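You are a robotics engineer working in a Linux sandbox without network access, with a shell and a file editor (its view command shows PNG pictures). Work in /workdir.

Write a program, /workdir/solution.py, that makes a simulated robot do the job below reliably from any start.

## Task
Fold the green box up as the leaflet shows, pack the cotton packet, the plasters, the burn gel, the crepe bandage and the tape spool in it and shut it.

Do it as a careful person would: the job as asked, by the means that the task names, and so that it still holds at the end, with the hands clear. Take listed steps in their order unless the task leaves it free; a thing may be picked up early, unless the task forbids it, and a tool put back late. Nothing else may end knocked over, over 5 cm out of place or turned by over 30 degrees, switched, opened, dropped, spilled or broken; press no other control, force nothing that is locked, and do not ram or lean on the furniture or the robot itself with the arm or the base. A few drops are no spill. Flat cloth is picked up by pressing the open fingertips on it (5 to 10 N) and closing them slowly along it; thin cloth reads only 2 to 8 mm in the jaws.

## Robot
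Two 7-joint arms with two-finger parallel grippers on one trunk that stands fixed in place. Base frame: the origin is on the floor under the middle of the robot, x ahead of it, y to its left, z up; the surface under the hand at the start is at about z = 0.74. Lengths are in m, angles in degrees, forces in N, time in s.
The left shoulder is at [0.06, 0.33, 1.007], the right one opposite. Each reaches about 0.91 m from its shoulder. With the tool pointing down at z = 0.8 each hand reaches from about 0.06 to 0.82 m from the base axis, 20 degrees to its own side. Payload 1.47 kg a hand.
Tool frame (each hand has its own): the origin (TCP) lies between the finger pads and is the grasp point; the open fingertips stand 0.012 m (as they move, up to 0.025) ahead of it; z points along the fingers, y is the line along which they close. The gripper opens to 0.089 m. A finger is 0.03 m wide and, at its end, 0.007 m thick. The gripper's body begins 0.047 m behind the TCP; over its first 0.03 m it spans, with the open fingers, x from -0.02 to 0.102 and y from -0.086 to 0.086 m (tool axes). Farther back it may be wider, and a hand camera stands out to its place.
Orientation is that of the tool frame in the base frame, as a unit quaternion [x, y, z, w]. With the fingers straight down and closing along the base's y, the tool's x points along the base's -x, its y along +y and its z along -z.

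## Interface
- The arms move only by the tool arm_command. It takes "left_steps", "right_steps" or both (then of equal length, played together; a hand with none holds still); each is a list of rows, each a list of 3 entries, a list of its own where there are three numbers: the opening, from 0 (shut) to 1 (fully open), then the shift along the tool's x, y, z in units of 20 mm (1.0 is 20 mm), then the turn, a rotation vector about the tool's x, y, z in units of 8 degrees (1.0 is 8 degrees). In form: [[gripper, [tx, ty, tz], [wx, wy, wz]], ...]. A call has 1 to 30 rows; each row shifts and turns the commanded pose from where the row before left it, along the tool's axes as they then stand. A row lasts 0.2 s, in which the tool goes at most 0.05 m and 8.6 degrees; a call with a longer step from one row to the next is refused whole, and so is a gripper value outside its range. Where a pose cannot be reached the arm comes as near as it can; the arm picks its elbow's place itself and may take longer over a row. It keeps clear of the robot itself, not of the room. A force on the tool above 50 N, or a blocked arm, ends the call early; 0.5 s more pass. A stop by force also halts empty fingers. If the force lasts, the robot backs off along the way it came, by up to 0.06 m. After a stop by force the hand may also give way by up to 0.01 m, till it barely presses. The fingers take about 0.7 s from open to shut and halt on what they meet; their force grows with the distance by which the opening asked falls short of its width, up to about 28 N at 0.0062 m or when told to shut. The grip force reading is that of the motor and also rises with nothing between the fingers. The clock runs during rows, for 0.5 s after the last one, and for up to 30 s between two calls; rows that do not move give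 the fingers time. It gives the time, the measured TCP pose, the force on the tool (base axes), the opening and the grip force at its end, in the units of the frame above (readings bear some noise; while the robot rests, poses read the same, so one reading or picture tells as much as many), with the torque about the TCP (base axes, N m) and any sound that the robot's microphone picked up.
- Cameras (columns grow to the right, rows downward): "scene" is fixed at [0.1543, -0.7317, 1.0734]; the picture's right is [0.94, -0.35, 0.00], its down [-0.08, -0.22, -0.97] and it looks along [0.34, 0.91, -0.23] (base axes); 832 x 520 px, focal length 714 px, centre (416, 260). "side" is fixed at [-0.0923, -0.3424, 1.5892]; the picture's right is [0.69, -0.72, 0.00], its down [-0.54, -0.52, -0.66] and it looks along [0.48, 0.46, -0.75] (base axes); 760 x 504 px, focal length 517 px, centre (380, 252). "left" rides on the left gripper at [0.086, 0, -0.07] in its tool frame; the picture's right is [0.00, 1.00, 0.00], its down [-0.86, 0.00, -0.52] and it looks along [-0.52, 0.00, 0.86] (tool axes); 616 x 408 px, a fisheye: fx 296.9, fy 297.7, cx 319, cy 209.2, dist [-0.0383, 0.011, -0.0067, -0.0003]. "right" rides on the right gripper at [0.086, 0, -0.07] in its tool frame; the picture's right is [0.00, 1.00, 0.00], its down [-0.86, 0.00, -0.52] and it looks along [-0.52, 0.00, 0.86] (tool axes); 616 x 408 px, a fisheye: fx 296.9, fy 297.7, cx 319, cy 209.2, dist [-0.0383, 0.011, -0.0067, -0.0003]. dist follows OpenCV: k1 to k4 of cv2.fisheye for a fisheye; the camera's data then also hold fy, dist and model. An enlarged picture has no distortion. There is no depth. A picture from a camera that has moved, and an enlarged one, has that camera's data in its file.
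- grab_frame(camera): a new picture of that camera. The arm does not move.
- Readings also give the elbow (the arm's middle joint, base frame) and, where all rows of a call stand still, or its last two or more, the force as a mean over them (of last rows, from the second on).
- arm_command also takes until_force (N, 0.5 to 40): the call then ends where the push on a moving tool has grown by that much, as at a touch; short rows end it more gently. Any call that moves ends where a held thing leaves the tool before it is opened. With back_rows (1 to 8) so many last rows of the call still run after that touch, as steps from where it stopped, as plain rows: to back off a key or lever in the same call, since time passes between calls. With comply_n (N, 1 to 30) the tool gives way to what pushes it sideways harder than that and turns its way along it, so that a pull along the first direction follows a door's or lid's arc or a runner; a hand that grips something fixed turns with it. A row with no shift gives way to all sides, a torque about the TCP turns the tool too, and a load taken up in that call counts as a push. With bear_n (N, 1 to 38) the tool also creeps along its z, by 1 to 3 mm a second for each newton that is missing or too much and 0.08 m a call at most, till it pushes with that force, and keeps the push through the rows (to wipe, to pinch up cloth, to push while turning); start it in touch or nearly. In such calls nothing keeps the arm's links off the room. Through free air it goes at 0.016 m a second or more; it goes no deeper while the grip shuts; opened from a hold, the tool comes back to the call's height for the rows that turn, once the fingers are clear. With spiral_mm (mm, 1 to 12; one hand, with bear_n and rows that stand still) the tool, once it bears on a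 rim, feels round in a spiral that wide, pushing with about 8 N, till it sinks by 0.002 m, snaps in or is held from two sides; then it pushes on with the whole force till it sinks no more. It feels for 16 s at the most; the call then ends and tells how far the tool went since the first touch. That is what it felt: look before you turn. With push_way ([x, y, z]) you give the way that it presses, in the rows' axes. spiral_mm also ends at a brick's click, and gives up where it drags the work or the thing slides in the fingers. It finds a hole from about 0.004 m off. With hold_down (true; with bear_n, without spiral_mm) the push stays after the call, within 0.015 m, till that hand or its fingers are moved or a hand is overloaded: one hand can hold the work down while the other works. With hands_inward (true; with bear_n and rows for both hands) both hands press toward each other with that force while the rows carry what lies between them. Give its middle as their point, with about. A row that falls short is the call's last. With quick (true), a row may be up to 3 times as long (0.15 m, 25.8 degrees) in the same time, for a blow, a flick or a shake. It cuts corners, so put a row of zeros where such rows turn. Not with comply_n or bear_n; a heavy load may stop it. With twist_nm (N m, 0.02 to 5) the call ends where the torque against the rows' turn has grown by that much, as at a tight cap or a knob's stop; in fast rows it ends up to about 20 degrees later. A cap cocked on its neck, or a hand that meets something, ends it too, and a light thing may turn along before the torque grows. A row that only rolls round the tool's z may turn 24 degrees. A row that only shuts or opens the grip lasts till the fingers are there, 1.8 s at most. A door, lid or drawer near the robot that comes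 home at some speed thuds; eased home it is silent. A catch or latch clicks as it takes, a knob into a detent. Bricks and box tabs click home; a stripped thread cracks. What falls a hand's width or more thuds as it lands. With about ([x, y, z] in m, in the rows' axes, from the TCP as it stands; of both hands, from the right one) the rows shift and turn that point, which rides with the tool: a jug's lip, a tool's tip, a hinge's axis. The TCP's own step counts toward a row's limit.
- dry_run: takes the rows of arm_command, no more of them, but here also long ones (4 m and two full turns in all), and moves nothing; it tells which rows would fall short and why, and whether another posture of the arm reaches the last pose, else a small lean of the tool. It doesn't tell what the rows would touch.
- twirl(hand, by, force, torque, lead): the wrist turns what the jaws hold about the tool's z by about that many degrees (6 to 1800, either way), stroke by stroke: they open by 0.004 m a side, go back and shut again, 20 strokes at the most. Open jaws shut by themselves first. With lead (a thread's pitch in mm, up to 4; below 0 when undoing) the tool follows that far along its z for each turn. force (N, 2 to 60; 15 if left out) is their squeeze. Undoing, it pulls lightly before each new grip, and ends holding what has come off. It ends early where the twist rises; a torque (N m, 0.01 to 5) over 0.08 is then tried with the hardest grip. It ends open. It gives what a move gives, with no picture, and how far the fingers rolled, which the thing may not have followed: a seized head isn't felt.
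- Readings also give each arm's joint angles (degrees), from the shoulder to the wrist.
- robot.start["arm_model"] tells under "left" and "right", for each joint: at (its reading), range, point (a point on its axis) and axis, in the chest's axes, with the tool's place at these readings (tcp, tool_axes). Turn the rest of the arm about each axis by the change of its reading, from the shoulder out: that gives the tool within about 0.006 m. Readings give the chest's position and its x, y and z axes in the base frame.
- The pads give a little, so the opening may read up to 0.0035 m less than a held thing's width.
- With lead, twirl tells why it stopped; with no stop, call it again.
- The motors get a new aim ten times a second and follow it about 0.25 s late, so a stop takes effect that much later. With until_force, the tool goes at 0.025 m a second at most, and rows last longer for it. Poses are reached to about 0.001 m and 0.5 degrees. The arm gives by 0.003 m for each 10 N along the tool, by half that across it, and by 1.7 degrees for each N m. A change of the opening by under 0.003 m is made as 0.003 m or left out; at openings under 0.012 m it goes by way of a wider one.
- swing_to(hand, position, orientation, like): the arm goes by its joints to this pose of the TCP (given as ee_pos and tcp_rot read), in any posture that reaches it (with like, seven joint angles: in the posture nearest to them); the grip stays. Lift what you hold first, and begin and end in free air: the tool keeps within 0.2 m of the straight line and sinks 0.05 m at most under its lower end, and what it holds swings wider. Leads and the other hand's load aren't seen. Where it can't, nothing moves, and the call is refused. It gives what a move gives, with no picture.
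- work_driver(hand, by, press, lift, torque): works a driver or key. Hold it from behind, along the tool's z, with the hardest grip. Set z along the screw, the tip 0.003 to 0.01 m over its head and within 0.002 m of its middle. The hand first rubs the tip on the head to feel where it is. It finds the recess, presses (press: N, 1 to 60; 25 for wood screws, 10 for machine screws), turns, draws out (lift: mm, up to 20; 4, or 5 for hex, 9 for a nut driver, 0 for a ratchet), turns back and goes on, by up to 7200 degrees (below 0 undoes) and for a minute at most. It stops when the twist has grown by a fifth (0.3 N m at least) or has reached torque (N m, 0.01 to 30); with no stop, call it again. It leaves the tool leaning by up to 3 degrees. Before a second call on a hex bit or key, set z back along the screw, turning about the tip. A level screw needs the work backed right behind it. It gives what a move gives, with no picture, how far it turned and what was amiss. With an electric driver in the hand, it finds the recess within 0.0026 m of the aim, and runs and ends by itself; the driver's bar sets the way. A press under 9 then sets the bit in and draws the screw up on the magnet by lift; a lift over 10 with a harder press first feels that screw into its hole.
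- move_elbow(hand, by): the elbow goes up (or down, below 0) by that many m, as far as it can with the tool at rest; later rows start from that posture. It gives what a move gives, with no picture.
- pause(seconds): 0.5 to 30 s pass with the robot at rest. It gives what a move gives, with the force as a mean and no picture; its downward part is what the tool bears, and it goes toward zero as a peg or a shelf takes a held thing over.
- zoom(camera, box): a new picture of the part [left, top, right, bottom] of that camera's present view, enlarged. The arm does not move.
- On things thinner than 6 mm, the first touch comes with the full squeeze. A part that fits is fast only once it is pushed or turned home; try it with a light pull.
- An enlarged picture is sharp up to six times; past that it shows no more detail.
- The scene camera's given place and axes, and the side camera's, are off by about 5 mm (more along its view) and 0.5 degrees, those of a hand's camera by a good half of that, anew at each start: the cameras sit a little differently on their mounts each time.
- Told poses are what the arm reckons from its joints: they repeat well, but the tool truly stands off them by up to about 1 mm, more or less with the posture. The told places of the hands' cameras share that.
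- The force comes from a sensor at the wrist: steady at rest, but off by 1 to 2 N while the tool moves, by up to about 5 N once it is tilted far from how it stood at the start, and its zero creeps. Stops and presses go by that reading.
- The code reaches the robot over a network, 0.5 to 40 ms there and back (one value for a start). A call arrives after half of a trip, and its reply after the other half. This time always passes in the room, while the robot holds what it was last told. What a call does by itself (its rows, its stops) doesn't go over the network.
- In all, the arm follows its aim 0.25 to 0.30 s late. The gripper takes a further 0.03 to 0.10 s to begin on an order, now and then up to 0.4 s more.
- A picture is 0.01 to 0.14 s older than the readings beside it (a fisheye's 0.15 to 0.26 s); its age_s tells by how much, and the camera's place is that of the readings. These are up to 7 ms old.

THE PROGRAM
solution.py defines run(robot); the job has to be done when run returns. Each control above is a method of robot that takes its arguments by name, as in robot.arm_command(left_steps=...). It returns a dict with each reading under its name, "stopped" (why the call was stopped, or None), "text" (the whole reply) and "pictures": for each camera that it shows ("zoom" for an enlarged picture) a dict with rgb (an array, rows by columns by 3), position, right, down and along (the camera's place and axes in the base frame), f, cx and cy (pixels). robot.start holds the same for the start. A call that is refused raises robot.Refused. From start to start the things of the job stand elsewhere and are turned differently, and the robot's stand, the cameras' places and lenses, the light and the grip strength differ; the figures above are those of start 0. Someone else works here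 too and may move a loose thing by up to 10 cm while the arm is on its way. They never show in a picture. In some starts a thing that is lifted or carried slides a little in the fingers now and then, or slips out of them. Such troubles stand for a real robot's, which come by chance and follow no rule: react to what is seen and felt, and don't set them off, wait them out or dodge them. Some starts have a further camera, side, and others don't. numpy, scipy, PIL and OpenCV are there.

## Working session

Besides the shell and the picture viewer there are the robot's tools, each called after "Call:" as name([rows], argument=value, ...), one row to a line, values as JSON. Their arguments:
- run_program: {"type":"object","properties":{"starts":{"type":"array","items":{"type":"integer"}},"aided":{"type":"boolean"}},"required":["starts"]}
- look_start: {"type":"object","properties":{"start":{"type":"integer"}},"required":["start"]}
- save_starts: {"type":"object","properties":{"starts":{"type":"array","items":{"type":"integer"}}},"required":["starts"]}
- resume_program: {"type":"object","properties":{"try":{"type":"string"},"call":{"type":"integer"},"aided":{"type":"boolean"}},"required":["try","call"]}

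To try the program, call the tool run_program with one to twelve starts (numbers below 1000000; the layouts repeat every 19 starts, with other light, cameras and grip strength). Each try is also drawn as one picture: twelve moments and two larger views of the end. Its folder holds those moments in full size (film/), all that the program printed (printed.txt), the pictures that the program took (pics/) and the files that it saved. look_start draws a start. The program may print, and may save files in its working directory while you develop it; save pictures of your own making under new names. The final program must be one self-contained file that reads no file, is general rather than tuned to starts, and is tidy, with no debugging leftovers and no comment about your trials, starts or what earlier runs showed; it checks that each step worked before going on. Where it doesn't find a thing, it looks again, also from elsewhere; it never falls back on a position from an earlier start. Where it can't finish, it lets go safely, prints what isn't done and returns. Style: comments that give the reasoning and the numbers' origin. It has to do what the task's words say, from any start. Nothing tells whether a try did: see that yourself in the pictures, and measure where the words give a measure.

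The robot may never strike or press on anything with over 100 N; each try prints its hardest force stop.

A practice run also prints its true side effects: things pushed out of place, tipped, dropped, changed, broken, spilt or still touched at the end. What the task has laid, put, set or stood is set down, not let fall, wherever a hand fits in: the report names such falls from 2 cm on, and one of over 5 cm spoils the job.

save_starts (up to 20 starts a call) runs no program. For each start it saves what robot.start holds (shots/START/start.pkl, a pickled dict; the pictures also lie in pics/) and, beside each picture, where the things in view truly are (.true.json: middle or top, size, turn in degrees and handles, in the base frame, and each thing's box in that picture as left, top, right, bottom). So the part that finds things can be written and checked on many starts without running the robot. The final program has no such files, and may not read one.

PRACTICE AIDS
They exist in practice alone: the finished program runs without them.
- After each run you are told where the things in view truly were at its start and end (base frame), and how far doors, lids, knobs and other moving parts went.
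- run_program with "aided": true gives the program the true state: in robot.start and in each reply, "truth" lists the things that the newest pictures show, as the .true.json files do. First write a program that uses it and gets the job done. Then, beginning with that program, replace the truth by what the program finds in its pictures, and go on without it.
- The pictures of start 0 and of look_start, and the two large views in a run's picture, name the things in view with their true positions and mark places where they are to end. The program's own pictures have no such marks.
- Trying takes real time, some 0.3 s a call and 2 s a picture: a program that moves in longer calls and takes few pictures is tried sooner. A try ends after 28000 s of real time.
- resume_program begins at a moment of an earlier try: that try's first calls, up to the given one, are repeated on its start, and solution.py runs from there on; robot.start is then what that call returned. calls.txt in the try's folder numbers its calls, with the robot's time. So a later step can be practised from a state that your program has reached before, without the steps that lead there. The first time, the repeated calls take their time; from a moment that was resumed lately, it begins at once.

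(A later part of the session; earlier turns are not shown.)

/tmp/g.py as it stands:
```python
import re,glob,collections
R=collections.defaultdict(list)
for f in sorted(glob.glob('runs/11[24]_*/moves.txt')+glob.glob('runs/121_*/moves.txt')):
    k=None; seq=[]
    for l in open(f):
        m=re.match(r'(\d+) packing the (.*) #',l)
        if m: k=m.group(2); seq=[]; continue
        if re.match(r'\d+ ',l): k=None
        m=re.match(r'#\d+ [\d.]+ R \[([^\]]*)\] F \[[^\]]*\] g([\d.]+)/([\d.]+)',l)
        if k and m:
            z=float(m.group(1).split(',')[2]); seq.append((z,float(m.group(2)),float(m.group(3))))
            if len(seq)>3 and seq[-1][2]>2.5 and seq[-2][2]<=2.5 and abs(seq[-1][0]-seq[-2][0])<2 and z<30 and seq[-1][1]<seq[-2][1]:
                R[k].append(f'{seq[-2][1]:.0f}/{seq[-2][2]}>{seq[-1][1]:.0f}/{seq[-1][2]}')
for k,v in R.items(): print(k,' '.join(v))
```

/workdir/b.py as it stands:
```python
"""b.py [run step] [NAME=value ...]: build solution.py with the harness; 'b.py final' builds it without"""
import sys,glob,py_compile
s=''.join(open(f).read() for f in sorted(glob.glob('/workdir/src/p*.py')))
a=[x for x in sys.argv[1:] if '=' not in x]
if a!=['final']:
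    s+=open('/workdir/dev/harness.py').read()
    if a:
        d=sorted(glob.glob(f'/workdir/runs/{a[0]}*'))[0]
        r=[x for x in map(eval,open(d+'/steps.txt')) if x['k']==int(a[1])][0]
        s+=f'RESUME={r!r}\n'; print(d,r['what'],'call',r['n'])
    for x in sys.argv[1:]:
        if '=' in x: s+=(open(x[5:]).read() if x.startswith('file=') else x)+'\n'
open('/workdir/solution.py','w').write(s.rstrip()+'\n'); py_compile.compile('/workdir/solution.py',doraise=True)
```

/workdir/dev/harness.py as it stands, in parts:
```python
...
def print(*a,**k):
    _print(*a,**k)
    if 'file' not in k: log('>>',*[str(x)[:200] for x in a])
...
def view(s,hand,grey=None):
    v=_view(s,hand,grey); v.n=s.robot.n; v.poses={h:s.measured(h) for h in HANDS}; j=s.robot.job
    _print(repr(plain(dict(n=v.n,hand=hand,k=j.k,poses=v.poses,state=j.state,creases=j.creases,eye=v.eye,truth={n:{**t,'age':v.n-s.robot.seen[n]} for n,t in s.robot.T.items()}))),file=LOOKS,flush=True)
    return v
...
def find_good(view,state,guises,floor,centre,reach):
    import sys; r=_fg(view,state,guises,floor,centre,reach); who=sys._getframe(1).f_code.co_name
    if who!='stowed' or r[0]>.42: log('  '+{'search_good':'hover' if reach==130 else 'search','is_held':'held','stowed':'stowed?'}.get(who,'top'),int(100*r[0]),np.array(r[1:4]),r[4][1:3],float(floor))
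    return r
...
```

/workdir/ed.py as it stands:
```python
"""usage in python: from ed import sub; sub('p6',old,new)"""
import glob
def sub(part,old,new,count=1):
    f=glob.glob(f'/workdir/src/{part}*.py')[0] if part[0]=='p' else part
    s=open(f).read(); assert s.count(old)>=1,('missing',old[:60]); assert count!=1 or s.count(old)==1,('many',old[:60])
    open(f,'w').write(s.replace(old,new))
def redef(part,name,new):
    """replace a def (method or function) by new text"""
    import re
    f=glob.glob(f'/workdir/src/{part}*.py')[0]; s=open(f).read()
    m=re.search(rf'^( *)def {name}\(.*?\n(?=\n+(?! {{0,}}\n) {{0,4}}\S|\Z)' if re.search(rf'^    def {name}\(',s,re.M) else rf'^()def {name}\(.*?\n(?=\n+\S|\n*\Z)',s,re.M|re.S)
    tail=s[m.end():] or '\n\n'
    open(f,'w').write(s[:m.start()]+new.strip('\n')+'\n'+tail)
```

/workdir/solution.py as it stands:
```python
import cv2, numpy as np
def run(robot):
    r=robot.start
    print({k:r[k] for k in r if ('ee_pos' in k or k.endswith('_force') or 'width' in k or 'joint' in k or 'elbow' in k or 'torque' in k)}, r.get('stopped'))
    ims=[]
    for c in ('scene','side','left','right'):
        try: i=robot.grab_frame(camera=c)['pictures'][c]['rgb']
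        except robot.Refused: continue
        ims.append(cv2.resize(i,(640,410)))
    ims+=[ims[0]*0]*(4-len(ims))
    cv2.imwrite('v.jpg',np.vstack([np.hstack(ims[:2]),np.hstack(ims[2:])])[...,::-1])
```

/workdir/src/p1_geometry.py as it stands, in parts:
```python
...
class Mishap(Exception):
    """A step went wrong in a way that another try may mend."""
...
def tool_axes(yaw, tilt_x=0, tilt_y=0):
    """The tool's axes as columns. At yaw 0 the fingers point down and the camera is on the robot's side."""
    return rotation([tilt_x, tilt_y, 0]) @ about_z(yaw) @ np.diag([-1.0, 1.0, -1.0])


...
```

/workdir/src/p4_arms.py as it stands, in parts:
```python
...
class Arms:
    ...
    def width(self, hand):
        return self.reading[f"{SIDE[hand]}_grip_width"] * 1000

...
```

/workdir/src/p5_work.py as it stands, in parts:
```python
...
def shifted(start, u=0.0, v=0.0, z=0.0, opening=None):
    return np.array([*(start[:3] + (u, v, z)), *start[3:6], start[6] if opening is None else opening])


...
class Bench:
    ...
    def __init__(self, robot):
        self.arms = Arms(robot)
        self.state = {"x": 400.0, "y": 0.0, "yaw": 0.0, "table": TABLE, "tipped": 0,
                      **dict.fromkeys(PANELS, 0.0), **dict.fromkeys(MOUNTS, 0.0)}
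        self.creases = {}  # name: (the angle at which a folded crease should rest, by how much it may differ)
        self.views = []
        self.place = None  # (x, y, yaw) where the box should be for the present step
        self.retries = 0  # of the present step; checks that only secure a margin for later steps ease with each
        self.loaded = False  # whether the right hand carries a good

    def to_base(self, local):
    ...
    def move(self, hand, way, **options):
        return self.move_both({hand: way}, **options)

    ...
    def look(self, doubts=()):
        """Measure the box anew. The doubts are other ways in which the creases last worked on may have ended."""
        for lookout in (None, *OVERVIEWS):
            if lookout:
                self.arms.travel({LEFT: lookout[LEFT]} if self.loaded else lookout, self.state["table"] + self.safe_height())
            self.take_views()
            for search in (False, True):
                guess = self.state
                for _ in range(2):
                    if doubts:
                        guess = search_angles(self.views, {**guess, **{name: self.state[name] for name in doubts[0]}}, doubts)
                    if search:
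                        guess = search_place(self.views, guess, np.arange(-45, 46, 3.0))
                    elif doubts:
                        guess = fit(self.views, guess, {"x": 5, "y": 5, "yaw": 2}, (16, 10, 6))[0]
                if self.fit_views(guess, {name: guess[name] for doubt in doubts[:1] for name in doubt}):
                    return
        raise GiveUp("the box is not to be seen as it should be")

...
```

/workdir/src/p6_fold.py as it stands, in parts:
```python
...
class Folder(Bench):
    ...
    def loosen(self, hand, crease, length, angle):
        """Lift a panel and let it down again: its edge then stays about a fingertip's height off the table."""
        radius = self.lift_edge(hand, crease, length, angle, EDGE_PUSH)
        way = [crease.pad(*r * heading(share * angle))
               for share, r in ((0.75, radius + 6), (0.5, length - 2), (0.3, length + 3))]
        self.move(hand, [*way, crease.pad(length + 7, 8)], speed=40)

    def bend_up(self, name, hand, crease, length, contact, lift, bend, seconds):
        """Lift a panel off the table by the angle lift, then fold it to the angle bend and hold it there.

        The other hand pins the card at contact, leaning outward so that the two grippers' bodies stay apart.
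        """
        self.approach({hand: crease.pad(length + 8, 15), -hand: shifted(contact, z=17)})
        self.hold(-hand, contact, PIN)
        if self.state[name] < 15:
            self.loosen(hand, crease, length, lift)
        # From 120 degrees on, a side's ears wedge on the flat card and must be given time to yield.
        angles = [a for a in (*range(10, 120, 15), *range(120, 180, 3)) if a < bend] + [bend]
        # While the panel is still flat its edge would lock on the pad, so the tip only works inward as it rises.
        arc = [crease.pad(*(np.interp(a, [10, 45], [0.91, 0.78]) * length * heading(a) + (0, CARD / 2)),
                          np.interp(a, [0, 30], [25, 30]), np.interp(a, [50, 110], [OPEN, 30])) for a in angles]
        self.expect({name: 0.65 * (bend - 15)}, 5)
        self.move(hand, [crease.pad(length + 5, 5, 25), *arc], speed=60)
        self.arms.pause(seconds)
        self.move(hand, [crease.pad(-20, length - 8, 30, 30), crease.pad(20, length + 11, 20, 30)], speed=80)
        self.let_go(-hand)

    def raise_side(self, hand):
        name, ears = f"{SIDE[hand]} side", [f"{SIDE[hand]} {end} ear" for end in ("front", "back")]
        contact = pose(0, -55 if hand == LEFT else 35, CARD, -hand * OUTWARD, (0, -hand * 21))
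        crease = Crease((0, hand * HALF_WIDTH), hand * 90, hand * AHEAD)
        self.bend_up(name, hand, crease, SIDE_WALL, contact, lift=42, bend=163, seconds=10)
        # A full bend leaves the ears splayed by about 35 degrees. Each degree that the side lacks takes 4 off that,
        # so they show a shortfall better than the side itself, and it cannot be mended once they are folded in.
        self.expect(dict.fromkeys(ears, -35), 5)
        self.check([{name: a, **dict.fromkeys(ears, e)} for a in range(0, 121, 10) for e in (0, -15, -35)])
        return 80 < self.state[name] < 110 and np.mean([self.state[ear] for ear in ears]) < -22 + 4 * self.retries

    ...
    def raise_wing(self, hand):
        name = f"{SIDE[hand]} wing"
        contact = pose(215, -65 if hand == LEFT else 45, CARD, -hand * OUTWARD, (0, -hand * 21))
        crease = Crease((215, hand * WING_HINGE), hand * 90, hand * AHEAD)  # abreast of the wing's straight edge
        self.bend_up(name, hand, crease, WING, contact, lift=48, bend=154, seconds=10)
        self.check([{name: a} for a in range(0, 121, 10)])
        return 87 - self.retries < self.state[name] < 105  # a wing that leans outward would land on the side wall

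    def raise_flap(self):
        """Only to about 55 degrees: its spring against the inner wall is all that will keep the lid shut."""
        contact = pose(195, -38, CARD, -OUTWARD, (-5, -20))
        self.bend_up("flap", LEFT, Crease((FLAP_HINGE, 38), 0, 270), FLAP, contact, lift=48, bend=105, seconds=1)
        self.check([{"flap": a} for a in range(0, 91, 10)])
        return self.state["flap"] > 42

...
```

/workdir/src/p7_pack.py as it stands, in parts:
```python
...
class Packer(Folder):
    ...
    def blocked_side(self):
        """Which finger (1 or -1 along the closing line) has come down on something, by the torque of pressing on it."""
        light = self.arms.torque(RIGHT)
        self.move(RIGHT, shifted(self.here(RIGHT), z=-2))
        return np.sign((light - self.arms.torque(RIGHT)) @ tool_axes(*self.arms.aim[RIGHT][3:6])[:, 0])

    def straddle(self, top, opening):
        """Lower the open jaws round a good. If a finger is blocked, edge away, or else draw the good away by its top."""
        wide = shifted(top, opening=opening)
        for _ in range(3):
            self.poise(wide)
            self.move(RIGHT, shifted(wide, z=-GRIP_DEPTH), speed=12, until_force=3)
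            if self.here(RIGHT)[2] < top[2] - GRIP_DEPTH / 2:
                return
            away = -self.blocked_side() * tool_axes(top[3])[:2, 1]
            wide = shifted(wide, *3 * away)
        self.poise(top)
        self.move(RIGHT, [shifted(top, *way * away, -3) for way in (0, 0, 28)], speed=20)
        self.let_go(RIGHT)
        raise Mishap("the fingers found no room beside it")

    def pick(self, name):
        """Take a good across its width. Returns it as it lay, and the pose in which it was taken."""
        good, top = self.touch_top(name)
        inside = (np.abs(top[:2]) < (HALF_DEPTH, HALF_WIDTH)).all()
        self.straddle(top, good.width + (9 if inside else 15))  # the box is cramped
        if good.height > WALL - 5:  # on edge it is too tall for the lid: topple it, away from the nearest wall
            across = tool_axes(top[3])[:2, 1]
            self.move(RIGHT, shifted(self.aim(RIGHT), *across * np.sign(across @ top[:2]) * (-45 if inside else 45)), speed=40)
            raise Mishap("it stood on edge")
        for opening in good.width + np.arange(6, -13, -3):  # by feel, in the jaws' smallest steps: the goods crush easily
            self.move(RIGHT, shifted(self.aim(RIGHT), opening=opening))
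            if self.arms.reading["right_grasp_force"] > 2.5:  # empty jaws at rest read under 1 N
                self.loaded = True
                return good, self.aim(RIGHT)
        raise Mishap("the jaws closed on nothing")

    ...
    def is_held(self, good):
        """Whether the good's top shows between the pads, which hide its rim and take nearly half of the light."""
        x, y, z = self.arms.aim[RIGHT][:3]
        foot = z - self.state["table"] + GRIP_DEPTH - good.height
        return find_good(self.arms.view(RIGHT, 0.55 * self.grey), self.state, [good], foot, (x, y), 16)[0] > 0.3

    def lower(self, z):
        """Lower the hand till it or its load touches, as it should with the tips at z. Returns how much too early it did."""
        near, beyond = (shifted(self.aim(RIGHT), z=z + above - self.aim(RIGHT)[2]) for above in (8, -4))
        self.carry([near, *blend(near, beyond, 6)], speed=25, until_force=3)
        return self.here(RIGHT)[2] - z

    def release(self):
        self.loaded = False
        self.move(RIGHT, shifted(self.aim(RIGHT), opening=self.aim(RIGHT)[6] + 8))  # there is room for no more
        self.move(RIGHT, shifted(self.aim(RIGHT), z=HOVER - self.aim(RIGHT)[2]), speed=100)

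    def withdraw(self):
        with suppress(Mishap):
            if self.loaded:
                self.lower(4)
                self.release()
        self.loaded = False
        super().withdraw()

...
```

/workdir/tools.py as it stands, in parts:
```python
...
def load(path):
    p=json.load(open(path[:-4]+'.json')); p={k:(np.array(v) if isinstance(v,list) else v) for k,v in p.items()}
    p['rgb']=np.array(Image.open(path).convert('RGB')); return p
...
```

Call:
resume_program(try="120_start1015", call=72, aided=true)

```text
start 1015: the program ran to its end; ended at 118 s after 4 calls; force stops 0; side effects: aid box is still touched; picture: runs/124_start1015/film.png
truly, at the start (base frame, m): green box middle [0.396, 0.154, 0.741], turned -104.0 degrees; cotton packet middle [0.53, -0.088, 0.761], turned -89.0 degrees; green box inside top [0.398, 0.154, 0.743], turned -104.0 degrees; plasters middle [0.437, -0.167, 0.759], turned -103.0 degrees; burn gel middle [0.336, -0.107, 0.76], turned -93.0 degrees; crepe bandage middle [0.518, -0.183, 0.761], turned -97.0 degrees; tape spool middle [0.434, -0.068, 0.758], turned -97.0 degrees; green box back wall middle [0.497, 0.13, 0.741], turned to -0.0 degrees (shut 90.0, open 0.0); green box right side middle [0.367, 0.034, 0.741], turned to 0.0 degrees (shut 90.0, open 0.0); green box right back ear middle [0.467, 0.01, 0.741], turned to 0.0 degrees (shut 90.0, open 0.0); goods board middle [0.433, -0.118, 0.744], turned -97.0 degrees; green box left side middle [0.426, 0.274, 0.741], turned to 0.0 degrees (shut 90.0, open 0.0); green box left back ear middle [0.525, 0.249, 0.741], turned to 0.0 degrees (shut 90.0, open 0.0); green box lid middle [0.592, 0.106, 0.741], turned to 0.0 degrees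 (shut 90.0, open 0.0); green box front wall middle [0.296, 0.178, 0.741], turned to -0.0 degrees (shut 90.0, open 0.0); green box wall top middle [0.267, 0.185, 0.741], turned to -0.0 degrees (shut 90.0, open 0.0)
truly, at the end (base frame, m): green box middle [0.404, 0.202, 0.741], turned -104.0 degrees; cotton packet middle [0.53, -0.088, 0.761], turned -89.0 degrees; green box inside top [0.406, 0.202, 0.743], turned -104.0 degrees; plasters middle [0.437, -0.167, 0.759], turned -103.0 degrees; burn gel middle [0.336, -0.107, 0.76], turned -93.0 degrees; crepe bandage middle [0.518, -0.183, 0.761], turned -97.0 degrees; tape spool middle [0.434, -0.068, 0.758], turned -97.0 degrees; green box left side middle [0.427, 0.294, 0.768], turned to 93.5 degrees (shut 90.0, open 0.0); green box right side middle [0.374, 0.083, 0.746], turned to 10.5 degrees (shut 90.0, open 0.0); green box front wall middle [0.304, 0.227, 0.742], turned to 0.0 degrees (shut 90.0, open 0.0); green box back wall middle [0.504, 0.177, 0.742], turned to 0.0 degrees (shut 90.0, open 0.0); green box left front ear middle [0.338, 0.335, 0.769], turned to -37.5 degrees (shut 90.0, open 0.0); green box left back ear middle [0.525, 0.288, 0.769], turned to -37.4 degrees (shut 90.0, open 0.0); green box right front ear middle [0.275, 0.108, 0.746], turned to 0.1 degrees (shut 90.0, open 0.0); green box right back ear middle [0.474, 0.058, 0.746], turned to 0.1 degrees (shut 90.0, open 0.0); green box wall top middle [0.275, 0.235, 0.742], turned to -0.0 degrees (shut 90.0, open 0.0)
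truly, parts that move: green box back wall turns from 90 (shut) to 0 (open) degrees: -0 at the start, -0 to -0 on the way, 0 at the end; green box right side turns from 90 (shut) to 0 (open) degrees: 0 at the start, 0 to 31.1 on the way, 10.5 at the end; green box right back ear turns from 90 (shut) to 0 (open) degrees: 0 at the start, 0 to 0.1 on the way, 0.1 at the end; green box left side turns from 90 (shut) to 0 (open) degrees: 0 at the start, 0 to 157.7 on the way, 93.5 at the end; green box left back ear turns from 90 (shut) to 0 (open) degrees: 0 at the start, -68 to 0 on the way, -37.4 at the end; green box lid turns from 90 (shut) to 0 (open) degrees: 0 at the start, 0 to 0 on the way, 0 at the end; green box front wall turns from 90 (shut) to 0 (open) degrees: -0 at the start, -0 to -0 on the way, 0 at the end; green box wall top turns from 90 (shut) to 0 (open) degrees: -0 at the start, -0 to -0 on the way, -0 at the end
{'left_ee_pos': [0.4144, 0.2438, 0.7703], 'left_force': [0.5, 2.7, 26.4], 'left_wrist_torque': [0.27, -0.06, 0.0], 'left_grip_width': 0.0, 'left_grasp_force': 21.9, 'left_joint angles': [17.9, 6.8, -11.4, 147.2, 40.5, 34.6, 42.2], 'left_elbow': [0.1451, 0.3128, 1.292], 'right_ee_pos': [0.3889, 0.1437, 0.7826], 'right_force': [0.4, 0.1, 0.0], 'right_wrist_torque': [-0.02, 0.05, 0.03], 'right_grip_width': 0.0296, 'right_grasp_force': 0.1, 'right_joint angles': [32.6, 29.5, 25.3, 125.5, 35.1, -0.6, 30.9], 'right_elbow': [0.204, -0.211, 1.239]} None
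```

Call:
resume_program(try="120_start1015", call=94, aided=true)

```text
start 1015: the program ran to its end; ended at 145 s after 4 calls; force stops 1, the hardest at 50 N; side effects: aid box is still touched; aid box right side is still touched; picture: runs/125_start1015/film.png
truly, at the start (base frame, m): green box middle [0.396, 0.154, 0.741], turned -104.0 degrees; cotton packet middle [0.53, -0.088, 0.761], turned -89.0 degrees; green box inside top [0.398, 0.154, 0.743], turned -104.0 degrees; plasters middle [0.437, -0.167, 0.759], turned -103.0 degrees; burn gel middle [0.336, -0.107, 0.76], turned -93.0 degrees; crepe bandage middle [0.518, -0.183, 0.761], turned -97.0 degrees; tape spool middle [0.434, -0.068, 0.758], turned -97.0 degrees; green box back wall middle [0.497, 0.13, 0.741], turned to -0.0 degrees (shut 90.0, open 0.0); green box right side middle [0.367, 0.034, 0.741], turned to 0.0 degrees (shut 90.0, open 0.0); green box right back ear middle [0.467, 0.01, 0.741], turned to 0.0 degrees (shut 90.0, open 0.0); goods board middle [0.433, -0.118, 0.744], turned -97.0 degrees; green box left side middle [0.426, 0.274, 0.741], turned to 0.0 degrees (shut 90.0, open 0.0); green box left back ear middle [0.525, 0.249, 0.741], turned to 0.0 degrees (shut 90.0, open 0.0); green box lid middle [0.592, 0.106, 0.741], turned to 0.0 degrees (shut 90.0, open 0.0); green box front wall middle [0.296, 0.178, 0.741], turned to -0.0 degrees (shut 90.0, open 0.0); green box wall top middle [0.267, 0.185, 0.741], turned to -0.0 degrees (shut 90.0, open 0.0)
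truly, at the end (base frame, m): green box middle [0.409, 0.21, 0.741], turned -104.0 degrees; cotton packet middle [0.53, -0.088, 0.761], turned -89.0 degrees; green box inside top [0.41, 0.21, 0.743], turned -104.0 degrees; plasters middle [0.437, -0.167, 0.759], turned -103.0 degrees; burn gel middle [0.336, -0.107, 0.76], turned -93.0 degrees; crepe bandage middle [0.518, -0.183, 0.761], turned -97.0 degrees; tape spool middle [0.434, -0.068, 0.758], turned -97.0 degrees; green box right side middle [0.39, 0.136, 0.759], turned to 137.6 degrees (shut 90.0, open 0.0); green box left side middle [0.432, 0.302, 0.768], turned to 93.4 degrees (shut 90.0, open 0.0); green box right front ear middle [0.29, 0.158, 0.763], turned to -9.4 degrees (shut 90.0, open 0.0); green box right back ear middle [0.488, 0.108, 0.763], turned to -9.4 degrees (shut 90.0, open 0.0); green box front wall middle [0.308, 0.236, 0.742], turned to 0.0 degrees (shut 90.0, open 0.0); green box back wall middle [0.509, 0.185, 0.741], turned to 0.0 degrees (shut 90.0, open 0.0); green box left front ear middle [0.342, 0.343, 0.769], turned to -37.5 degrees (shut 90.0, open 0.0); green box left back ear middle [0.53, 0.296, 0.769], turned to -37.4 degrees (shut 90.0, open 0.0); green box wall top middle [0.279, 0.243, 0.742], turned to -0.0 degrees (shut 90.0, open 0.0)
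truly, parts that move: green box back wall turns from 90 (shut) to 0 (open) degrees: -0 at the start, -0 to -0 on the way, 0 at the end; green box right side turns from 90 (shut) to 0 (open) degrees: 0 at the start, 0 to 137.6 on the way, 137.6 at the end; green box right back ear turns from 90 (shut) to 0 (open) degrees: 0 at the start, -9.4 to 0.1 on the way, -9.4 at the end; green box left side turns from 90 (shut) to 0 (open) degrees: 0 at the start, 0 to 93.5 on the way, 93.4 at the end; green box left back ear turns from 90 (shut) to 0 (open) degrees: 0 at the start, -37.4 to 0 on the way, -37.4 at the end; green box lid turns from 90 (shut) to 0 (open) degrees: 0 at the start, 0 to 0 on the way, 0 at the end; green box front wall turns from 90 (shut) to 0 (open) degrees: -0 at the start, -0 to -0 on the way, 0 at the end; green box wall top turns from 90 (shut) to 0 (open) degrees: -0 at the start, -0 to -0 on the way, -0 at the end
{'left_ee_pos': [0.4148, 0.2454, 0.7709], 'left_force': [-1.0, 1.3, 3.8], 'left_wrist_torque': [0.06, 0.08, 0.0], 'left_grip_width': 0.0, 'left_grasp_force': 22.6, 'left_joint angles': [17.2, 6.8, -11.1, 146.9, 39.8, 35.1, 42.4], 'left_elbow': [0.1449, 0.314, 1.292], 'right_ee_pos': [0.3893, 0.1415, 0.7921], 'right_force': [-0.5, -1.5, 2.8], 'right_wrist_torque': [0.02, 0.01, -0.02], 'right_grip_width': 0.0312, 'right_grasp_force': 0.5, 'right_joint angles': [29.5, 27.9, 26.2, 127.1, 19.0, 0.7, 45.5], 'right_elbow': [0.2039, -0.222, 1.244], "right joints allow a turn about the tool's z of": [170.0, -290.0]} stopped in row 29 (left hand): the force on the tool passed its limit at 50 N (the readings are from after the stop); the commanded pose is now the measured one
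```

View /workdir/runs/125_start1015/v.jpg

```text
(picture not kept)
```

```bash
cd /workdir && cat jn.py | head -40; grep -h -B1 -A3 "passed its limit" runs/11[24]_start37/moves.txt | cut -c1-260 | head -12; for f in runs/11[24]_start*/moves.txt runs/12[1]_start*/moves.txt; do awk '/^[0-9]+ /{on=($1==3)} on && /RS=1[45][0-9]/' $f | sed 's/^#[0-9]* [0-9.]* //' | cut -c1-150; done
```

```text
import sys,json,glob,numpy as np
d=glob.glob(f'/workdir/runs/{sys.argv[1]}*')[0]; t0,t1=map(float,sys.argv[2:4]); last=[None,None]
for l in map(json.loads,open(d+'/cmds.txt')):
    if t0<=l[0]<=t1:
        for i in (0,1):
            q=np.array(l[3+i])
            if last[i] is None or np.abs(q-last[i]).max()>float(sys.argv[4]):
                last[i]=q; print(l[0],'LR'[i],*np.round(l[1+i][:6]).astype(int),'|',*q.round().astype(int))
#236 330.1 L [96.9,54,9.6] F [0.3,-0.5,-0.1] g0.0/17.3 J[0,0,14,153,5,34,8] other [-1.6,-0.8,26.1] J[48,30,2,116,24,22,30] LBE=89 
#237 332.0 R [162.1,-68.9,4.4] F [-0.6,-0.7,1.7] g0.0/0.1 J[49,30,0,114,22,25,32] box [263,194,1,-2] row 7 (right hand): the force on the tool passed its limit 
>> Trouble with folding in the left back ear: stopped in row 7 (right hand): the force on the tool passed its limit at 50 N (the readings are from after the stop); the commanded pose is now the measured 
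#238 333.0 L [97.1,54.4,10.1] F [0.4,-0.3,-0.1] g12.1/0.0 J[0,0,14,153,5,34,8] 
#239 334.0 R [162.3,-66.9,5.2] F [0.8,0.5,2.6] g11.5/0.1 J[49,30,0,114,22,25,32] 
#240 336.8 L [96.4,54.6,219.6] F [0,-0.5,0] g12.1/0.0 J[1,-25,11,136,7,76,6] 
other [-0.9,3.1,28.2] J[17,7,-12,147,40,36,40] R [0.1,-49.9,24.2] F [-3,-16.4,10.6] g33.8/5.9 J[36,28,22,126,28,0,40] RS=150 RFE=-36 RBE=-36 
other [-0.2,3.8,24.8] J[16,7,-10,147,40,35,42] R [0.9,-49.7,22.1] F [-2.9,-13.6,9.5] g33.1/5.3 J[34,29,24,126,34,0,33] RS=151 RFE=-44 RBE=-44 box [403
other [-2.4,1.8,29] J[9,6,-1,148,40,33,45] R [0.1,-51.4,23.3] F [-2.4,-16.4,9.6] g32.4/6.6 J[32,28,25,126,39,2,25] RS=149 RFE=-34 RBE=-34 box [402,197
other [-0.7,3.4,24.6] J[16,7,-10,147,39,36,41] R [0.1,-49.9,24.3] F [-2.4,-13.6,9.9] g32.9/4.5 J[35,28,23,127,28,-1,40] RS=150 RFE=-38 RBE=-38 
other [-1.6,3.2,26.1] J[16,8,-11,146,39,36,41] R [0.2,-48.9,23.5] F [-2.2,-12.7,9.5] g32.3/3.9 J[36,28,22,126,29,0,40] RS=151 RFE=-44 RBE=-44 box [407
other [-1.4,1.4,27.3] J[18,8,-11,146,40,35,42] R [-0.3,-49.9,25.2] F [-2.7,-15.2,11] g32.8/5.1 J[34,28,23,126,33,1,34] RS=150 RFE=-36 RBE=-36 
other [-1,2.3,25.5] J[15,7,-8,147,40,35,42] R [0.2,-49.9,23.3] F [-3.3,-13.3,9.7] g33.1/4.7 J[33,28,24,127,29,0,38] RS=151 RFE=-42 RBE=-42 
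other [-1.4,3.2,26] J[19,7,-12,147,41,35,42] R [0.3,-49.5,23.4] F [-2.3,-11.2,8.9] g32.4/4.6 J[32,28,25,127,34,0,32] RS=151 RFE=-44 RBE=-44 
other [-0.7,2.8,25.1] J[17,8,-11,146,40,36,41] R [-0.3,-50,23.9] F [-3.2,-13.6,9.4] g33.2/5.0 J[34,28,24,126,32,0,36] RS=151 RFE=-41 RBE=-41 box [409,
other [-2,2.3,28.7] J[7,6,0,149,41,32,45] R [1.4,-51.3,24.6] F [-3,-15.9,9.8] g33.3/6.3 J[34,28,23,125,42,4,21] RS=149 RFE=-33 RBE=-33 
other [-1.2,2.1,25.6] J[14,6,-8,148,41,34,43] R [0.7,-50.7,23.7] F [-1.4,-13.1,9.9] g33.6/4.9 J[34,28,23,125,37,3,27] RS=150 RFE=-41 RBE=-41 box [404,
other [-3.3,2.3,30.5] J[21,9,-14,145,40,36,41] R [0.3,-50.2,24.1] F [-3.3,-14.5,12] g32.8/5.4 J[34,28,23,126,30,0,37] RS=149 RFE=-33 RBE=-33 
other [-0.8,3.4,25.3] J[17,8,-11,146,39,36,40] R [0.9,-49.7,22.6] F [-2.1,-14.2,9] g32.7/5.3 J[36,28,22,126,26,-1,44] RS=150 RFE=-40 RBE=-40 
other [0.8,2.9,24.6] J[17,6,-12,148,42,34,43] R [0.8,-50.5,23.5] F [-2.3,-12.6,9.4] g32.5/4.5 J[36,28,21,124,40,4,26] RS=150 RFE=-41 RBE=-41 box [404,
other [0.5,4.2,22.8] J[18,7,-12,146,40,35,42] R [0.5,-50.5,23.1] F [-4.8,-16.3,9.8] g33.2/4.7 J[36,29,21,124,36,2,31] RS=149 RFE=-34 RBE=-34 
other [-1.4,2.6,27.7] J[10,6,-3,148,40,33,43] R [0.5,-49.4,23.8] F [-1.8,-13.4,8.3] g32.1/5.1 J[31,28,26,127,33,1,32] RS=151 RFE=-44 RBE=-44 box [403,
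other [-1,3.8,23.2] J[19,6,-12,148,42,34,44] R [0,-50.1,23.8] F [-2.4,-12.9,10] g33.3/4.6 J[35,28,22,124,40,4,24] RS=151 RFE=-42 RBE=-42 
other [0.6,2.8,24] J[18,8,-12,146,40,36,42] R [0.1,-48.4,23.8] F [-1.4,-11,9.7] g32.1/2.7 J[35,28,22,125,36,1,32] RS=154 RFE=-53 RBE=-53 box [409,203,
other [-1.7,3.2,27.7] J[6,6,0,148,39,34,44] R [1.3,-49.5,23.7] F [-3.2,-13.4,9.4] g32.3/4.4 J[38,28,20,124,44,3,23] RS=152 RFE=-46 RBE=-46 
other [1,2.4,24.4] J[17,6,-12,148,40,35,41] R [0.3,-50.4,23.9] F [-2.8,-16.4,9.8] g32.9/5.1 J[36,28,22,126,32,0,37] RS=148 RFE=-32 RBE=-32 box [401,20
other [-2.3,1.1,30.1] J[16,7,-10,148,40,34,42] R [0.2,-50.8,23.7] F [-2.3,-16.1,11] g32.8/5.9 J[34,28,23,126,34,1,33] RS=150 RFE=-38 RBE=-38 box [403,
other [2.1,4.9,21.7] J[16,7,-10,147,39,35,41] R [0.2,-48.2,24.8] F [-2.1,-12.5,9.8] g32.0/3.6 J[35,28,23,126,29,0,40] RS=152 RFE=-46 RBE=-46 
other [-0.1,2.1,25.5] J[19,7,-12,147,41,35,42] R [-0.3,-49.8,24.2] F [-1.8,-14.3,9.1] g32.8/5.0 J[33,28,24,126,34,1,32] RS=150 RFE=-38 RBE=-38 
```

```bash
cd /workdir && cat > /tmp/h.py <<'E'
import re,glob,collections,numpy as np
R=collections.defaultdict(list)
for d in sorted(glob.glob('runs/11[24]_*')+glob.glob('runs/121_*')):
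    L={x['n']:x for x in (eval(l,{'array':np.array,'np':np}) for l in open(d+'/looks.txt'))}
    k=None
    for l in open(d+'/moves.txt'):
        m=re.match(r'(\d+) packing the (.*) #',l)
        if m: k=m.group(2)
        m=re.match(r'  look (\d+)',l)
        if m: n=int(m.group(1))
        m=re.match(r'  held (\d+) \[([^\]]*)\]',l)
        if m:
            nn=min(i for i in L if i>n); x=L[nn]; p=np.array(x['poses'][-1]); f=np.array(eval(m.group(2)))
            a=np.radians(p[3]); ex=-np.array([np.cos(a),np.sin(a)]); ey=np.array([-np.sin(a),np.cos(a)])
            t=x['truth'][k]; c=np.array(t['centre'])*1000
            R[k].append(f"{m.group(1)}:({(f[:2]-p[:2])@ex:.0f},{(f[:2]-p[:2])@ey:.0f})t({(c[:2]-p[:2])@ex:.0f},{c[2]-p[2]:.0f})")
for k,v in R.items(): print(k,' '.join(v))
E
python3 /tmp/h.py; grep -h -B3 -A1 "moved" runs/11[24]_*/moves.txt | grep -B1 -A1 -E "moved.*,0\] " | grep -B2 "row .*changed by" | cut -c1-110 | sed 's/ J\[[^]]*\]//g' | head -40
```

```text
cotton packet 57:(-1,0)t(-2,0) 56:(-1,0)t(-1,-0) 60:(-1,0)t(-1,-0) 53:(-1,0)t(-0,1) 59:(-3,0)t(0,1) 58:(-1,-0)t(0,1) 57:(-2,1)t(-1,0) 52:(-2,1)t(-0,2) 59:(-2,0)t(-1,1) 54:(-3,0)t(-2,-0) 59:(-0,-0)t(-1,-1) 60:(-4,1)t(-1,2) 55:(-0,0)t(0,1) 63:(-1,-1)t(-1,0) 57:(-1,-0)t(-1,0) 54:(-1,1)t(-1,0) 57:(0,-0)t(0,0) 53:(-2,0)t(-1,-0) 59:(0,0)t(-1,-0) 57:(-3,0)t(-2,-0) 57:(-1,-0)t(0,1) 53:(-2,0)t(-2,1) 55:(-1,0)t(-1,0)
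plasters 62:(2,0)t(-1,1) 59:(0,1)t(-1,2) 58:(-1,1)t(-1,3) 56:(-2,1)t(-1,1) 57:(-0,1)t(1,3) 58:(-2,1)t(1,4) 59:(-2,1)t(-1,3) 55:(-1,1)t(-1,3) 62:(4,0)t(0,-2) 58:(-3,2)t(-1,3) 63:(1,1)t(0,2) 63:(-4,2)t(-1,4) 57:(1,1)t(-0,3) 61:(-1,0)t(1,2) 57:(-0,0)t(-1,3) 55:(1,0)t(1,3) 58:(-1,1)t(0,3) 57:(-2,1)t(-2,2) 57:(1,1)t(-1,2) 57:(-1,1)t(-0,3) 60:(-1,1)t(0,3) 58:(-1,1)t(-2,2) 53:(-0,1)t(-0,3)
burn gel 59:(2,1)t(-2,0) 59:(-1,1)t(-1,1) 58:(-0,1)t(-1,1) 56:(2,1)t(-0,-2) 57:(-1,1)t(-0,1) 60:(-3,1)t(-0,2) 59:(-3,1)t(-1,1) 54:(-1,1)t(-0,1) 59:(-0,1)t(-1,2) 65:(-2,1)t(-2,-0) 62:(1,0)t(0,2) 61:(-3,1)t(-0,2) 56:(0,0)t(-1,1) 62:(-1,1)t(-1,0) 57:(-0,-0)t(1,1) 57:(-1,1)t(-0,1) 58:(1,1)t(-0,1) 59:(0,0)t(-1,0) 56:(-1,1)t(-1,1) 58:(-0,1)t(-1,1) 61:(-2,1)t(-1,1) 58:(1,0)t(-1,2) 60:(-1,1)t(-1,1) 55:(-1,1)t(-1,1)
crepe bandage 71:(-2,0)t(2,-0) 70:(-1,0)t(0,-1) 74:(-1,1)t(2,-1) 70:(-4,1)t(0,-1) 67:(-1,-0)t(1,-1) 56:(11,4)t(-0,1) 70:(-2,1)t(2,-0) 67:(-5,1)t(0,1) 72:(-2,0)t(1,0) 67:(-1,1)t(1,0) 67:(-5,0)t(-0,1) 70:(-5,2)t(0,1) 66:(-4,1)t(1,-1) 73:(-3,-1)t(0,0) 69:(-3,0)t(0,-1) 60:(-2,1)t(0,-0) 69:(-3,1)t(1,-0) 69:(-2,0)t(1,-1) 65:(-1,0)t(1,-1) 62:(-6,2)t(-1,-1) 73:(-2,0)t(0,-1) 73:(-3,0)t(1,-1) 68:(-3,1)t(1,-1)
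tape spool 65:(1,1)t(2,3) 74:(0,1)t(1,4) 73:(-0,1)t(1,4) 66:(-1,1)t(1,4) 67:(-0,1)t(-0,4) 71:(0,1)t(0,3) 77:(1,1)t(2,4) 64:(-1,1)t(1,4) 59:(0,1)t(1,4) 67:(-0,1)t(0,3) 74:(-1,0)t(1,3) 65:(-2,1)t(-0,4) 60:(-1,1)t(1,4) 71:(-2,0)t(0,3) 56:(-1,0)t(-0,4) 65:(1,1)t(1,3) 63:(-2,1)t(-1,4) 67:(-1,0)t(1,4) 57:(1,1)t(0,3) 55:(0,1)t(1,3) 74:(-0,1)t(1,4) 72:(0,1)t(1,4) 68:(0,1)t(1,3)
```

```bash
cd /workdir && grep -n "loaded" src/*.py | cut -c1-120; cat > /tmp/e.py <<'E'
import sys; sys.path.insert(0,'/workdir')
from ed import *
sub('p5','''        self.loaded = False  # whether the right hand carries a good''','''        self.load = None  # the good that the right hand carries''')
sub('p5','if self.loaded else','if self.load else')
sub('p7','''                self.loaded = True
''','''                self.load = good
''')
sub('p7','''            self.loaded = False
            raise Mishap("it slipped''','''            self.load = None
            raise Mishap("it slipped''')
sub('p7','''    def release(self):
        self.loaded = False
        self.move(RIGHT, shifted(self.aim(RIGHT), opening=self.aim(RIGHT)[6] + 8))  # there is room for no more
''','''    def release(self):
        """Open just past the good's full width, to which a soft one swells again; the box has room for no more."""
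        free = shifted(self.aim(RIGHT), opening=max(self.arms.width(RIGHT), self.load.width) + 5)
        self.load = None
        self.move(RIGHT, [free, free])
''')
sub('p7','''            if self.loaded:
                self.lower(4)
                self.release()
        self.loaded = False
''','''            if self.load:
                self.lower(4)
                self.release()
        self.load = None
''')
sub('p7','''        """Whether the good's top shows between the pads, which hide its rim and take nearly half of the light."""
        x, y, z = self.arms.aim[RIGHT][:3]
        foot = z - self.state["table"] + GRIP_DEPTH - good.height
        return find_good(self.arms.view(RIGHT, 0.55 * self.grey), self.state, [good], foot, (x, y), 16)[0] > 0.3
''','''        """Whether the good's middle is between the pads, which hide its rim and take nearly half of the light."""
        *tips, z = self.arms.aim[RIGHT][:3]
        foot = z - self.state["table"] + GRIP_DEPTH - good.height
        score, x, y, *_ = find_good(self.arms.view(RIGHT, 0.55 * self.grey), self.state, [good], foot, tips, 16)
        return score > 0.3 and np.hypot(x - tips[0], y - tips[1]) < 13  # the play that it has at its place, with dodging
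''')
sub('p7','''                return
            away = -self.blocked_side()''','''                return
            if not self.retries:  # it may just have been moved since the last look
                raise Mishap("a finger came down on something")
            away = -self.blocked_side()''')
E
python3 /tmp/e.py; grep -n "loaded" src/*.py | cut -c1-120
cat > /tmp/x2.py <<'E'
_tt=Packer.touch_top
def tt(s,name):
    good,top=_tt(s,name)
    off={'cotton packet':20,'plasters':-11,'burn gel':-25}.get(name,0)
    if s.retries==0: top=shifted(top,*(off*tool_axes(top[3])[:2,0]))
    return good,top
Packer.touch_top=tt
_pk=Packer.pick
def pk(s,name):
    good,t=_pk(s,name)
    if name=='crepe bandage':
        s.move(RIGHT,shifted(s.aim(RIGHT),opening=33))
    return good,s.aim(RIGHT)
Packer.pick=pk
E
python3 b.py 121_start1008 19 file=/tmp/x2.py
```

```text
src/p5_work.py:35:        self.loaded = False  # whether the right hand carries a good
src/p5_work.py:125:                self.arms.travel({LEFT: lookout[LEFT]} if self.loaded else lookout, self.state["table
src/p6_fold.py:263:        loaded = top + 10  # the upper creases give by that much before the wall rises
src/p6_fold.py:265:        self.move(LEFT, [pushing(wall, top, 1), *(pushing(a, loaded) for a in np.linspace(wall + 5, 9
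src/p6_fold.py:266:                         *(pushing(91, b) for b in np.linspace(loaded, 80, 6)[1:])], speed=50, turn=2
src/p7_pack.py:143:                self.loaded = True
src/p7_pack.py:149:            self.loaded = False
src/p7_pack.py:165:        self.loaded = False
src/p7_pack.py:171:            if self.loaded:
src/p7_pack.py:174:        self.loaded = False
src/p6_fold.py:263:        loaded = top + 10  # the upper creases give by that much before the wall rises
src/p6_fold.py:265:        self.move(LEFT, [pushing(wall, top, 1), *(pushing(a, loaded) for a in np.linspace(wall + 5, 9
src/p6_fold.py:266:                         *(pushing(91, b) for b in np.linspace(loaded, 80, 6)[1:])], speed=50, turn=2
/workdir/runs/121_start1008 packing the cotton packet call 358
```

Call:
resume_program(try="121_start1008", call=358, aided=true)

```text
start 1008: the program ran to its end; ended at 958 s after 312 calls; force stops 0; side effects: none; picture: runs/126_start1008/film.png
truly, at the start (base frame, m): green box middle [0.397, 0.182, 0.741], turned -103.0 degrees; cotton packet middle [0.515, -0.05, 0.761], turned -78.0 degrees; green box inside top [0.399, 0.181, 0.743], turned -103.0 degrees; plasters middle [0.439, -0.146, 0.759], turned -92.0 degrees; burn gel middle [0.328, -0.105, 0.76], turned -82.0 degrees; crepe bandage middle [0.521, -0.146, 0.761], turned -86.0 degrees; tape spool middle [0.417, -0.049, 0.758], turned -86.0 degrees; green box left back ear middle [0.524, 0.279, 0.741], turned to 0.0 degrees (shut 90.0, open 0.0); green box left lid wing middle [0.621, 0.245, 0.741], turned to 0.0 degrees (shut 90.0, open 0.0); goods board middle [0.426, -0.098, 0.744], turned -86.0 degrees; green box left side middle [0.424, 0.302, 0.741], turned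 to -0.0 degrees (shut 90.0, open 0.0); green box back wall middle [0.498, 0.158, 0.741], turned to -0.0 degrees (shut 90.0, open 0.0); green box lid middle [0.593, 0.137, 0.741], turned to 0.0 degrees (shut 90.0, open 0.0); box leaflet middle [0.676, 0.557, 0.873], turned -90.0 degrees; green box right back ear middle [0.469, 0.039, 0.741], turned to 0.0 degrees (shut 90.0, open 0.0); green box lid flap middle [0.684, 0.116, 0.741], turned to 0.0 degrees (shut 90.0, open 0.0)
truly, at the end (base frame, m): green box middle [0.391, 0.156, 0.741], turned -91.0 degrees; cotton packet middle [0.372, 0.211, 0.755], turned -1.0 degrees; green box inside top [0.393, 0.156, 0.743], turned -91.0 degrees; plasters middle [0.367, 0.094, 0.753], turned -1.0 degrees; burn gel middle [0.381, 0.15, 0.754], turned 9.0 degrees; crepe bandage middle [0.439, 0.204, 0.755], turned 15.0 degrees; tape spool middle [0.433, 0.108, 0.752], turned -16.0 degrees; green box left lid wing middle [0.397, 0.248, 0.774], turned to 89.2 degrees (shut 90.0, open 0.0); green box right lid wing middle [0.394, 0.064, 0.774], turned to 90.6 degrees (shut 90.0, open 0.0); goods board middle [0.426, -0.098, 0.744], turned -86.0 degrees; green box left side middle [0.393, 0.252, 0.768], turned to 91.3 degrees (shut 90.0, open 0.0); green box left back ear middle [0.466, 0.222, 0.767], turned to 89.5 degrees (shut 90.0, open 0.0); green box right side middle [0.39, 0.06, 0.768], turned to 90.7 degrees (shut 90.0, open 0.0); green box right back ear middle [0.464, 0.088, 0.768], turned to 89.5 degrees (shut 90.0, open 0.0); green box lid middle [0.399, 0.156, 0.794], turned to 92.7 degrees (shut 90.0, open 0.0); green box back wall middle [0.469, 0.155, 0.768], turned to 87.6 degrees (shut 90.0, open 0.0)
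truly, parts that move: green box left back ear turns from 90 (shut) to 0 (open) degrees: 0 at the start, -68 to 164.5 on the way, 89.5 at the end; green box left lid wing turns from 90 (shut) to 0 (open) degrees: 0 at the start, 0 to 150.1 on the way, 89.2 at the end; green box left side turns from 90 (shut) to 0 (open) degrees: -0 at the start, -0 to 157.7 on the way, 91.3 at the end; green box back wall turns from 90 (shut) to 0 (open) degrees: -0 at the start, -0.1 to 87.6 on the way, 87.6 at the end; green box lid turns from 90 (shut) to 0 (open) degrees: 0 at the start, -0.4 to 92.7 on the way, 92.7 at the end; green box right back ear turns from 90 (shut) to 0 (open) degrees: 0 at the start, -68.6 to 166.9 on the way, 89.5 at the end; green box lid flap turns from 90 (shut) to 0 (open) degrees: 0 at the start, 0 to 105.5 on the way, 87 at the end; green box left front ear turns from 90 (shut) to 0 (open) degrees: -0 at the start, -68.1 to 162.7 on the way, 89.6 at the end
Trouble with packing the cotton packet: it is not held well enough to go into its place
Not right yet: packing the plasters.
Trouble with packing the burn gel: it is not held well enough to go into its place
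The box is folded, packed and shut.
```

```bash
cd /workdir && grep -E "held|>>|^[0-9]" runs/126_start1008/log.txt | cut -c1-150
```

```text
19 packing the cotton packet #358 t504
  held 55 [348.8,-17.2,-1] (51,24) 45.0
>> Trouble with packing the cotton packet: it is not held well enough to go into its place
  held 54 [369.7,-16.6,-0.5] (51,24) 45.0
20 packing the plasters #427 t600
  held 61 [376,-15.3,-0.2] (42,20) 45.0
>> Not right yet: packing the plasters.
  held 64 [376,102.6,-1.4] (42,20) 67.4
21 making room for the burn gel #491 t686
22 packing the burn gel #507 t705
  held 55 [398.9,-4.4,10] (28,22) 45.0
>> Trouble with packing the burn gel: it is not held well enough to go into its place
  held 57 [378.1,-6.5,8.7] (28,22) 45.0
23 packing the crepe bandage #573 t806
  held 70 [437.2,-14.5,-190] (42,25) 45.0
24 packing the tape spool #608 t857
  held 76 [434.2,-16.9,-190] (48,18) 45.0
25 checking the packed goods #641 t904
26 shutting the lid #647 t908
>> The box is folded,packed and shut.
```

```bash
cd /workdir && cat > /tmp/l.py <<'E'
import re,glob,collections
K={2:'LS',3:'RS',15:'LW',16:'RW',17:'FLAP'}
R=collections.defaultdict(list)
for f in sorted(glob.glob('runs/11[2469]_*/moves.txt')+glob.glob('runs/121_*/moves.txt')):
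    k=None
    for l in open(f):
        m=re.match(r'(\d+) \w',l)
        if m: k=int(m.group(1)); seq=[]; done=False; continue
        if k in K and not done and l[0]=='#':
            m=re.search(K[k]+r'=(\d+)',l)
            if m:
                a=int(m.group(1))
                if a>80: R[K[k]].append('>'.join(map(str,seq[-2:]))+('*' if sum(b<a_ for a_,b in zip(seq,seq[1:]))>1 else '')); done=True
                seq.append(a)
for k,v in R.items(): print(k,' '.join(v))
E
python3 /tmp/l.py
```

```text
LS 40>15 41>15 40>14 40>15 38>16 39>15 39>15 40>15 40>15 41>16 41>14 39>15 41>14 39>15 40>13 40>15 41>13 40>15 41>16 38>15 40>15 40>15 39>15 40>16 39>15 40>15 41>14
RS 37>14 36>13 36>14 40>16* 38>15 39>15 38>15 37>15 38>14 39>15 38>15 38>15 36>14 38>14 41>16* 39>15 38>15 39>16 38>15 36>13 37>14 39>15 38>14 38>15 39>15 37>14 35>13
LW 43>17 42>17 44>17 42>17 42>17 44>18 44>18 43>18 42>17 44>19 44>18 43>18 44>18 44>19 42>17 43>18 43>18 42>18 44>18 44>19 41>16 43>18 44>18
RW 43>18 41>17 44>19 44>19 43>18 44>19 43>18 45>19 41>17 43>18 44>19 46>19 46>20 44>19 44>19 44>18 42>18 44>19 43>19 45>19 45>19 43>18 42>17
FLAP 45>19 48>20 47>20 46>19 45>19 49>18 46>19 46>20 47>20 46>16 47>20 47>19 47>20 45>17 45>19 46>20 47>20 46>19 45>17 46>20 46>20 46>20 46>20
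```

```bash
cd /workdir && cat > /tmp/e.py <<'E'
import sys; sys.path.insert(0,'/workdir')
from ed import *
sub('p6','''    def bend_up(self, name, hand, crease, length, contact, lift, bend, seconds):
        """Lift a panel off the table by the angle lift, then fold it to the angle bend and hold it there.
''','''    def bend_up(self, name, hand, crease, length, contact, bend, seconds):
        """Lift a panel off the table, then fold it to the angle bend and hold it there.
''')
sub('p6','''            self.loosen(hand, crease, length, lift)
''','''            self.loosen(hand, crease, length, 48)  # it springs back to about 18 degrees
''')
sub('p6','contact, lift=42, bend=163','contact, bend=163')
sub('p6','contact, lift=48, bend=154','contact, bend=154')
sub('p6','contact, lift=48, bend=105','contact, bend=105')
E
python3 /tmp/e.py; python3 b.py; cp /tmp/l.py t/lift.py; cp /tmp/h.py t/held.py; cp /tmp/g.py t/grip.py
```

```text
(no output)
```

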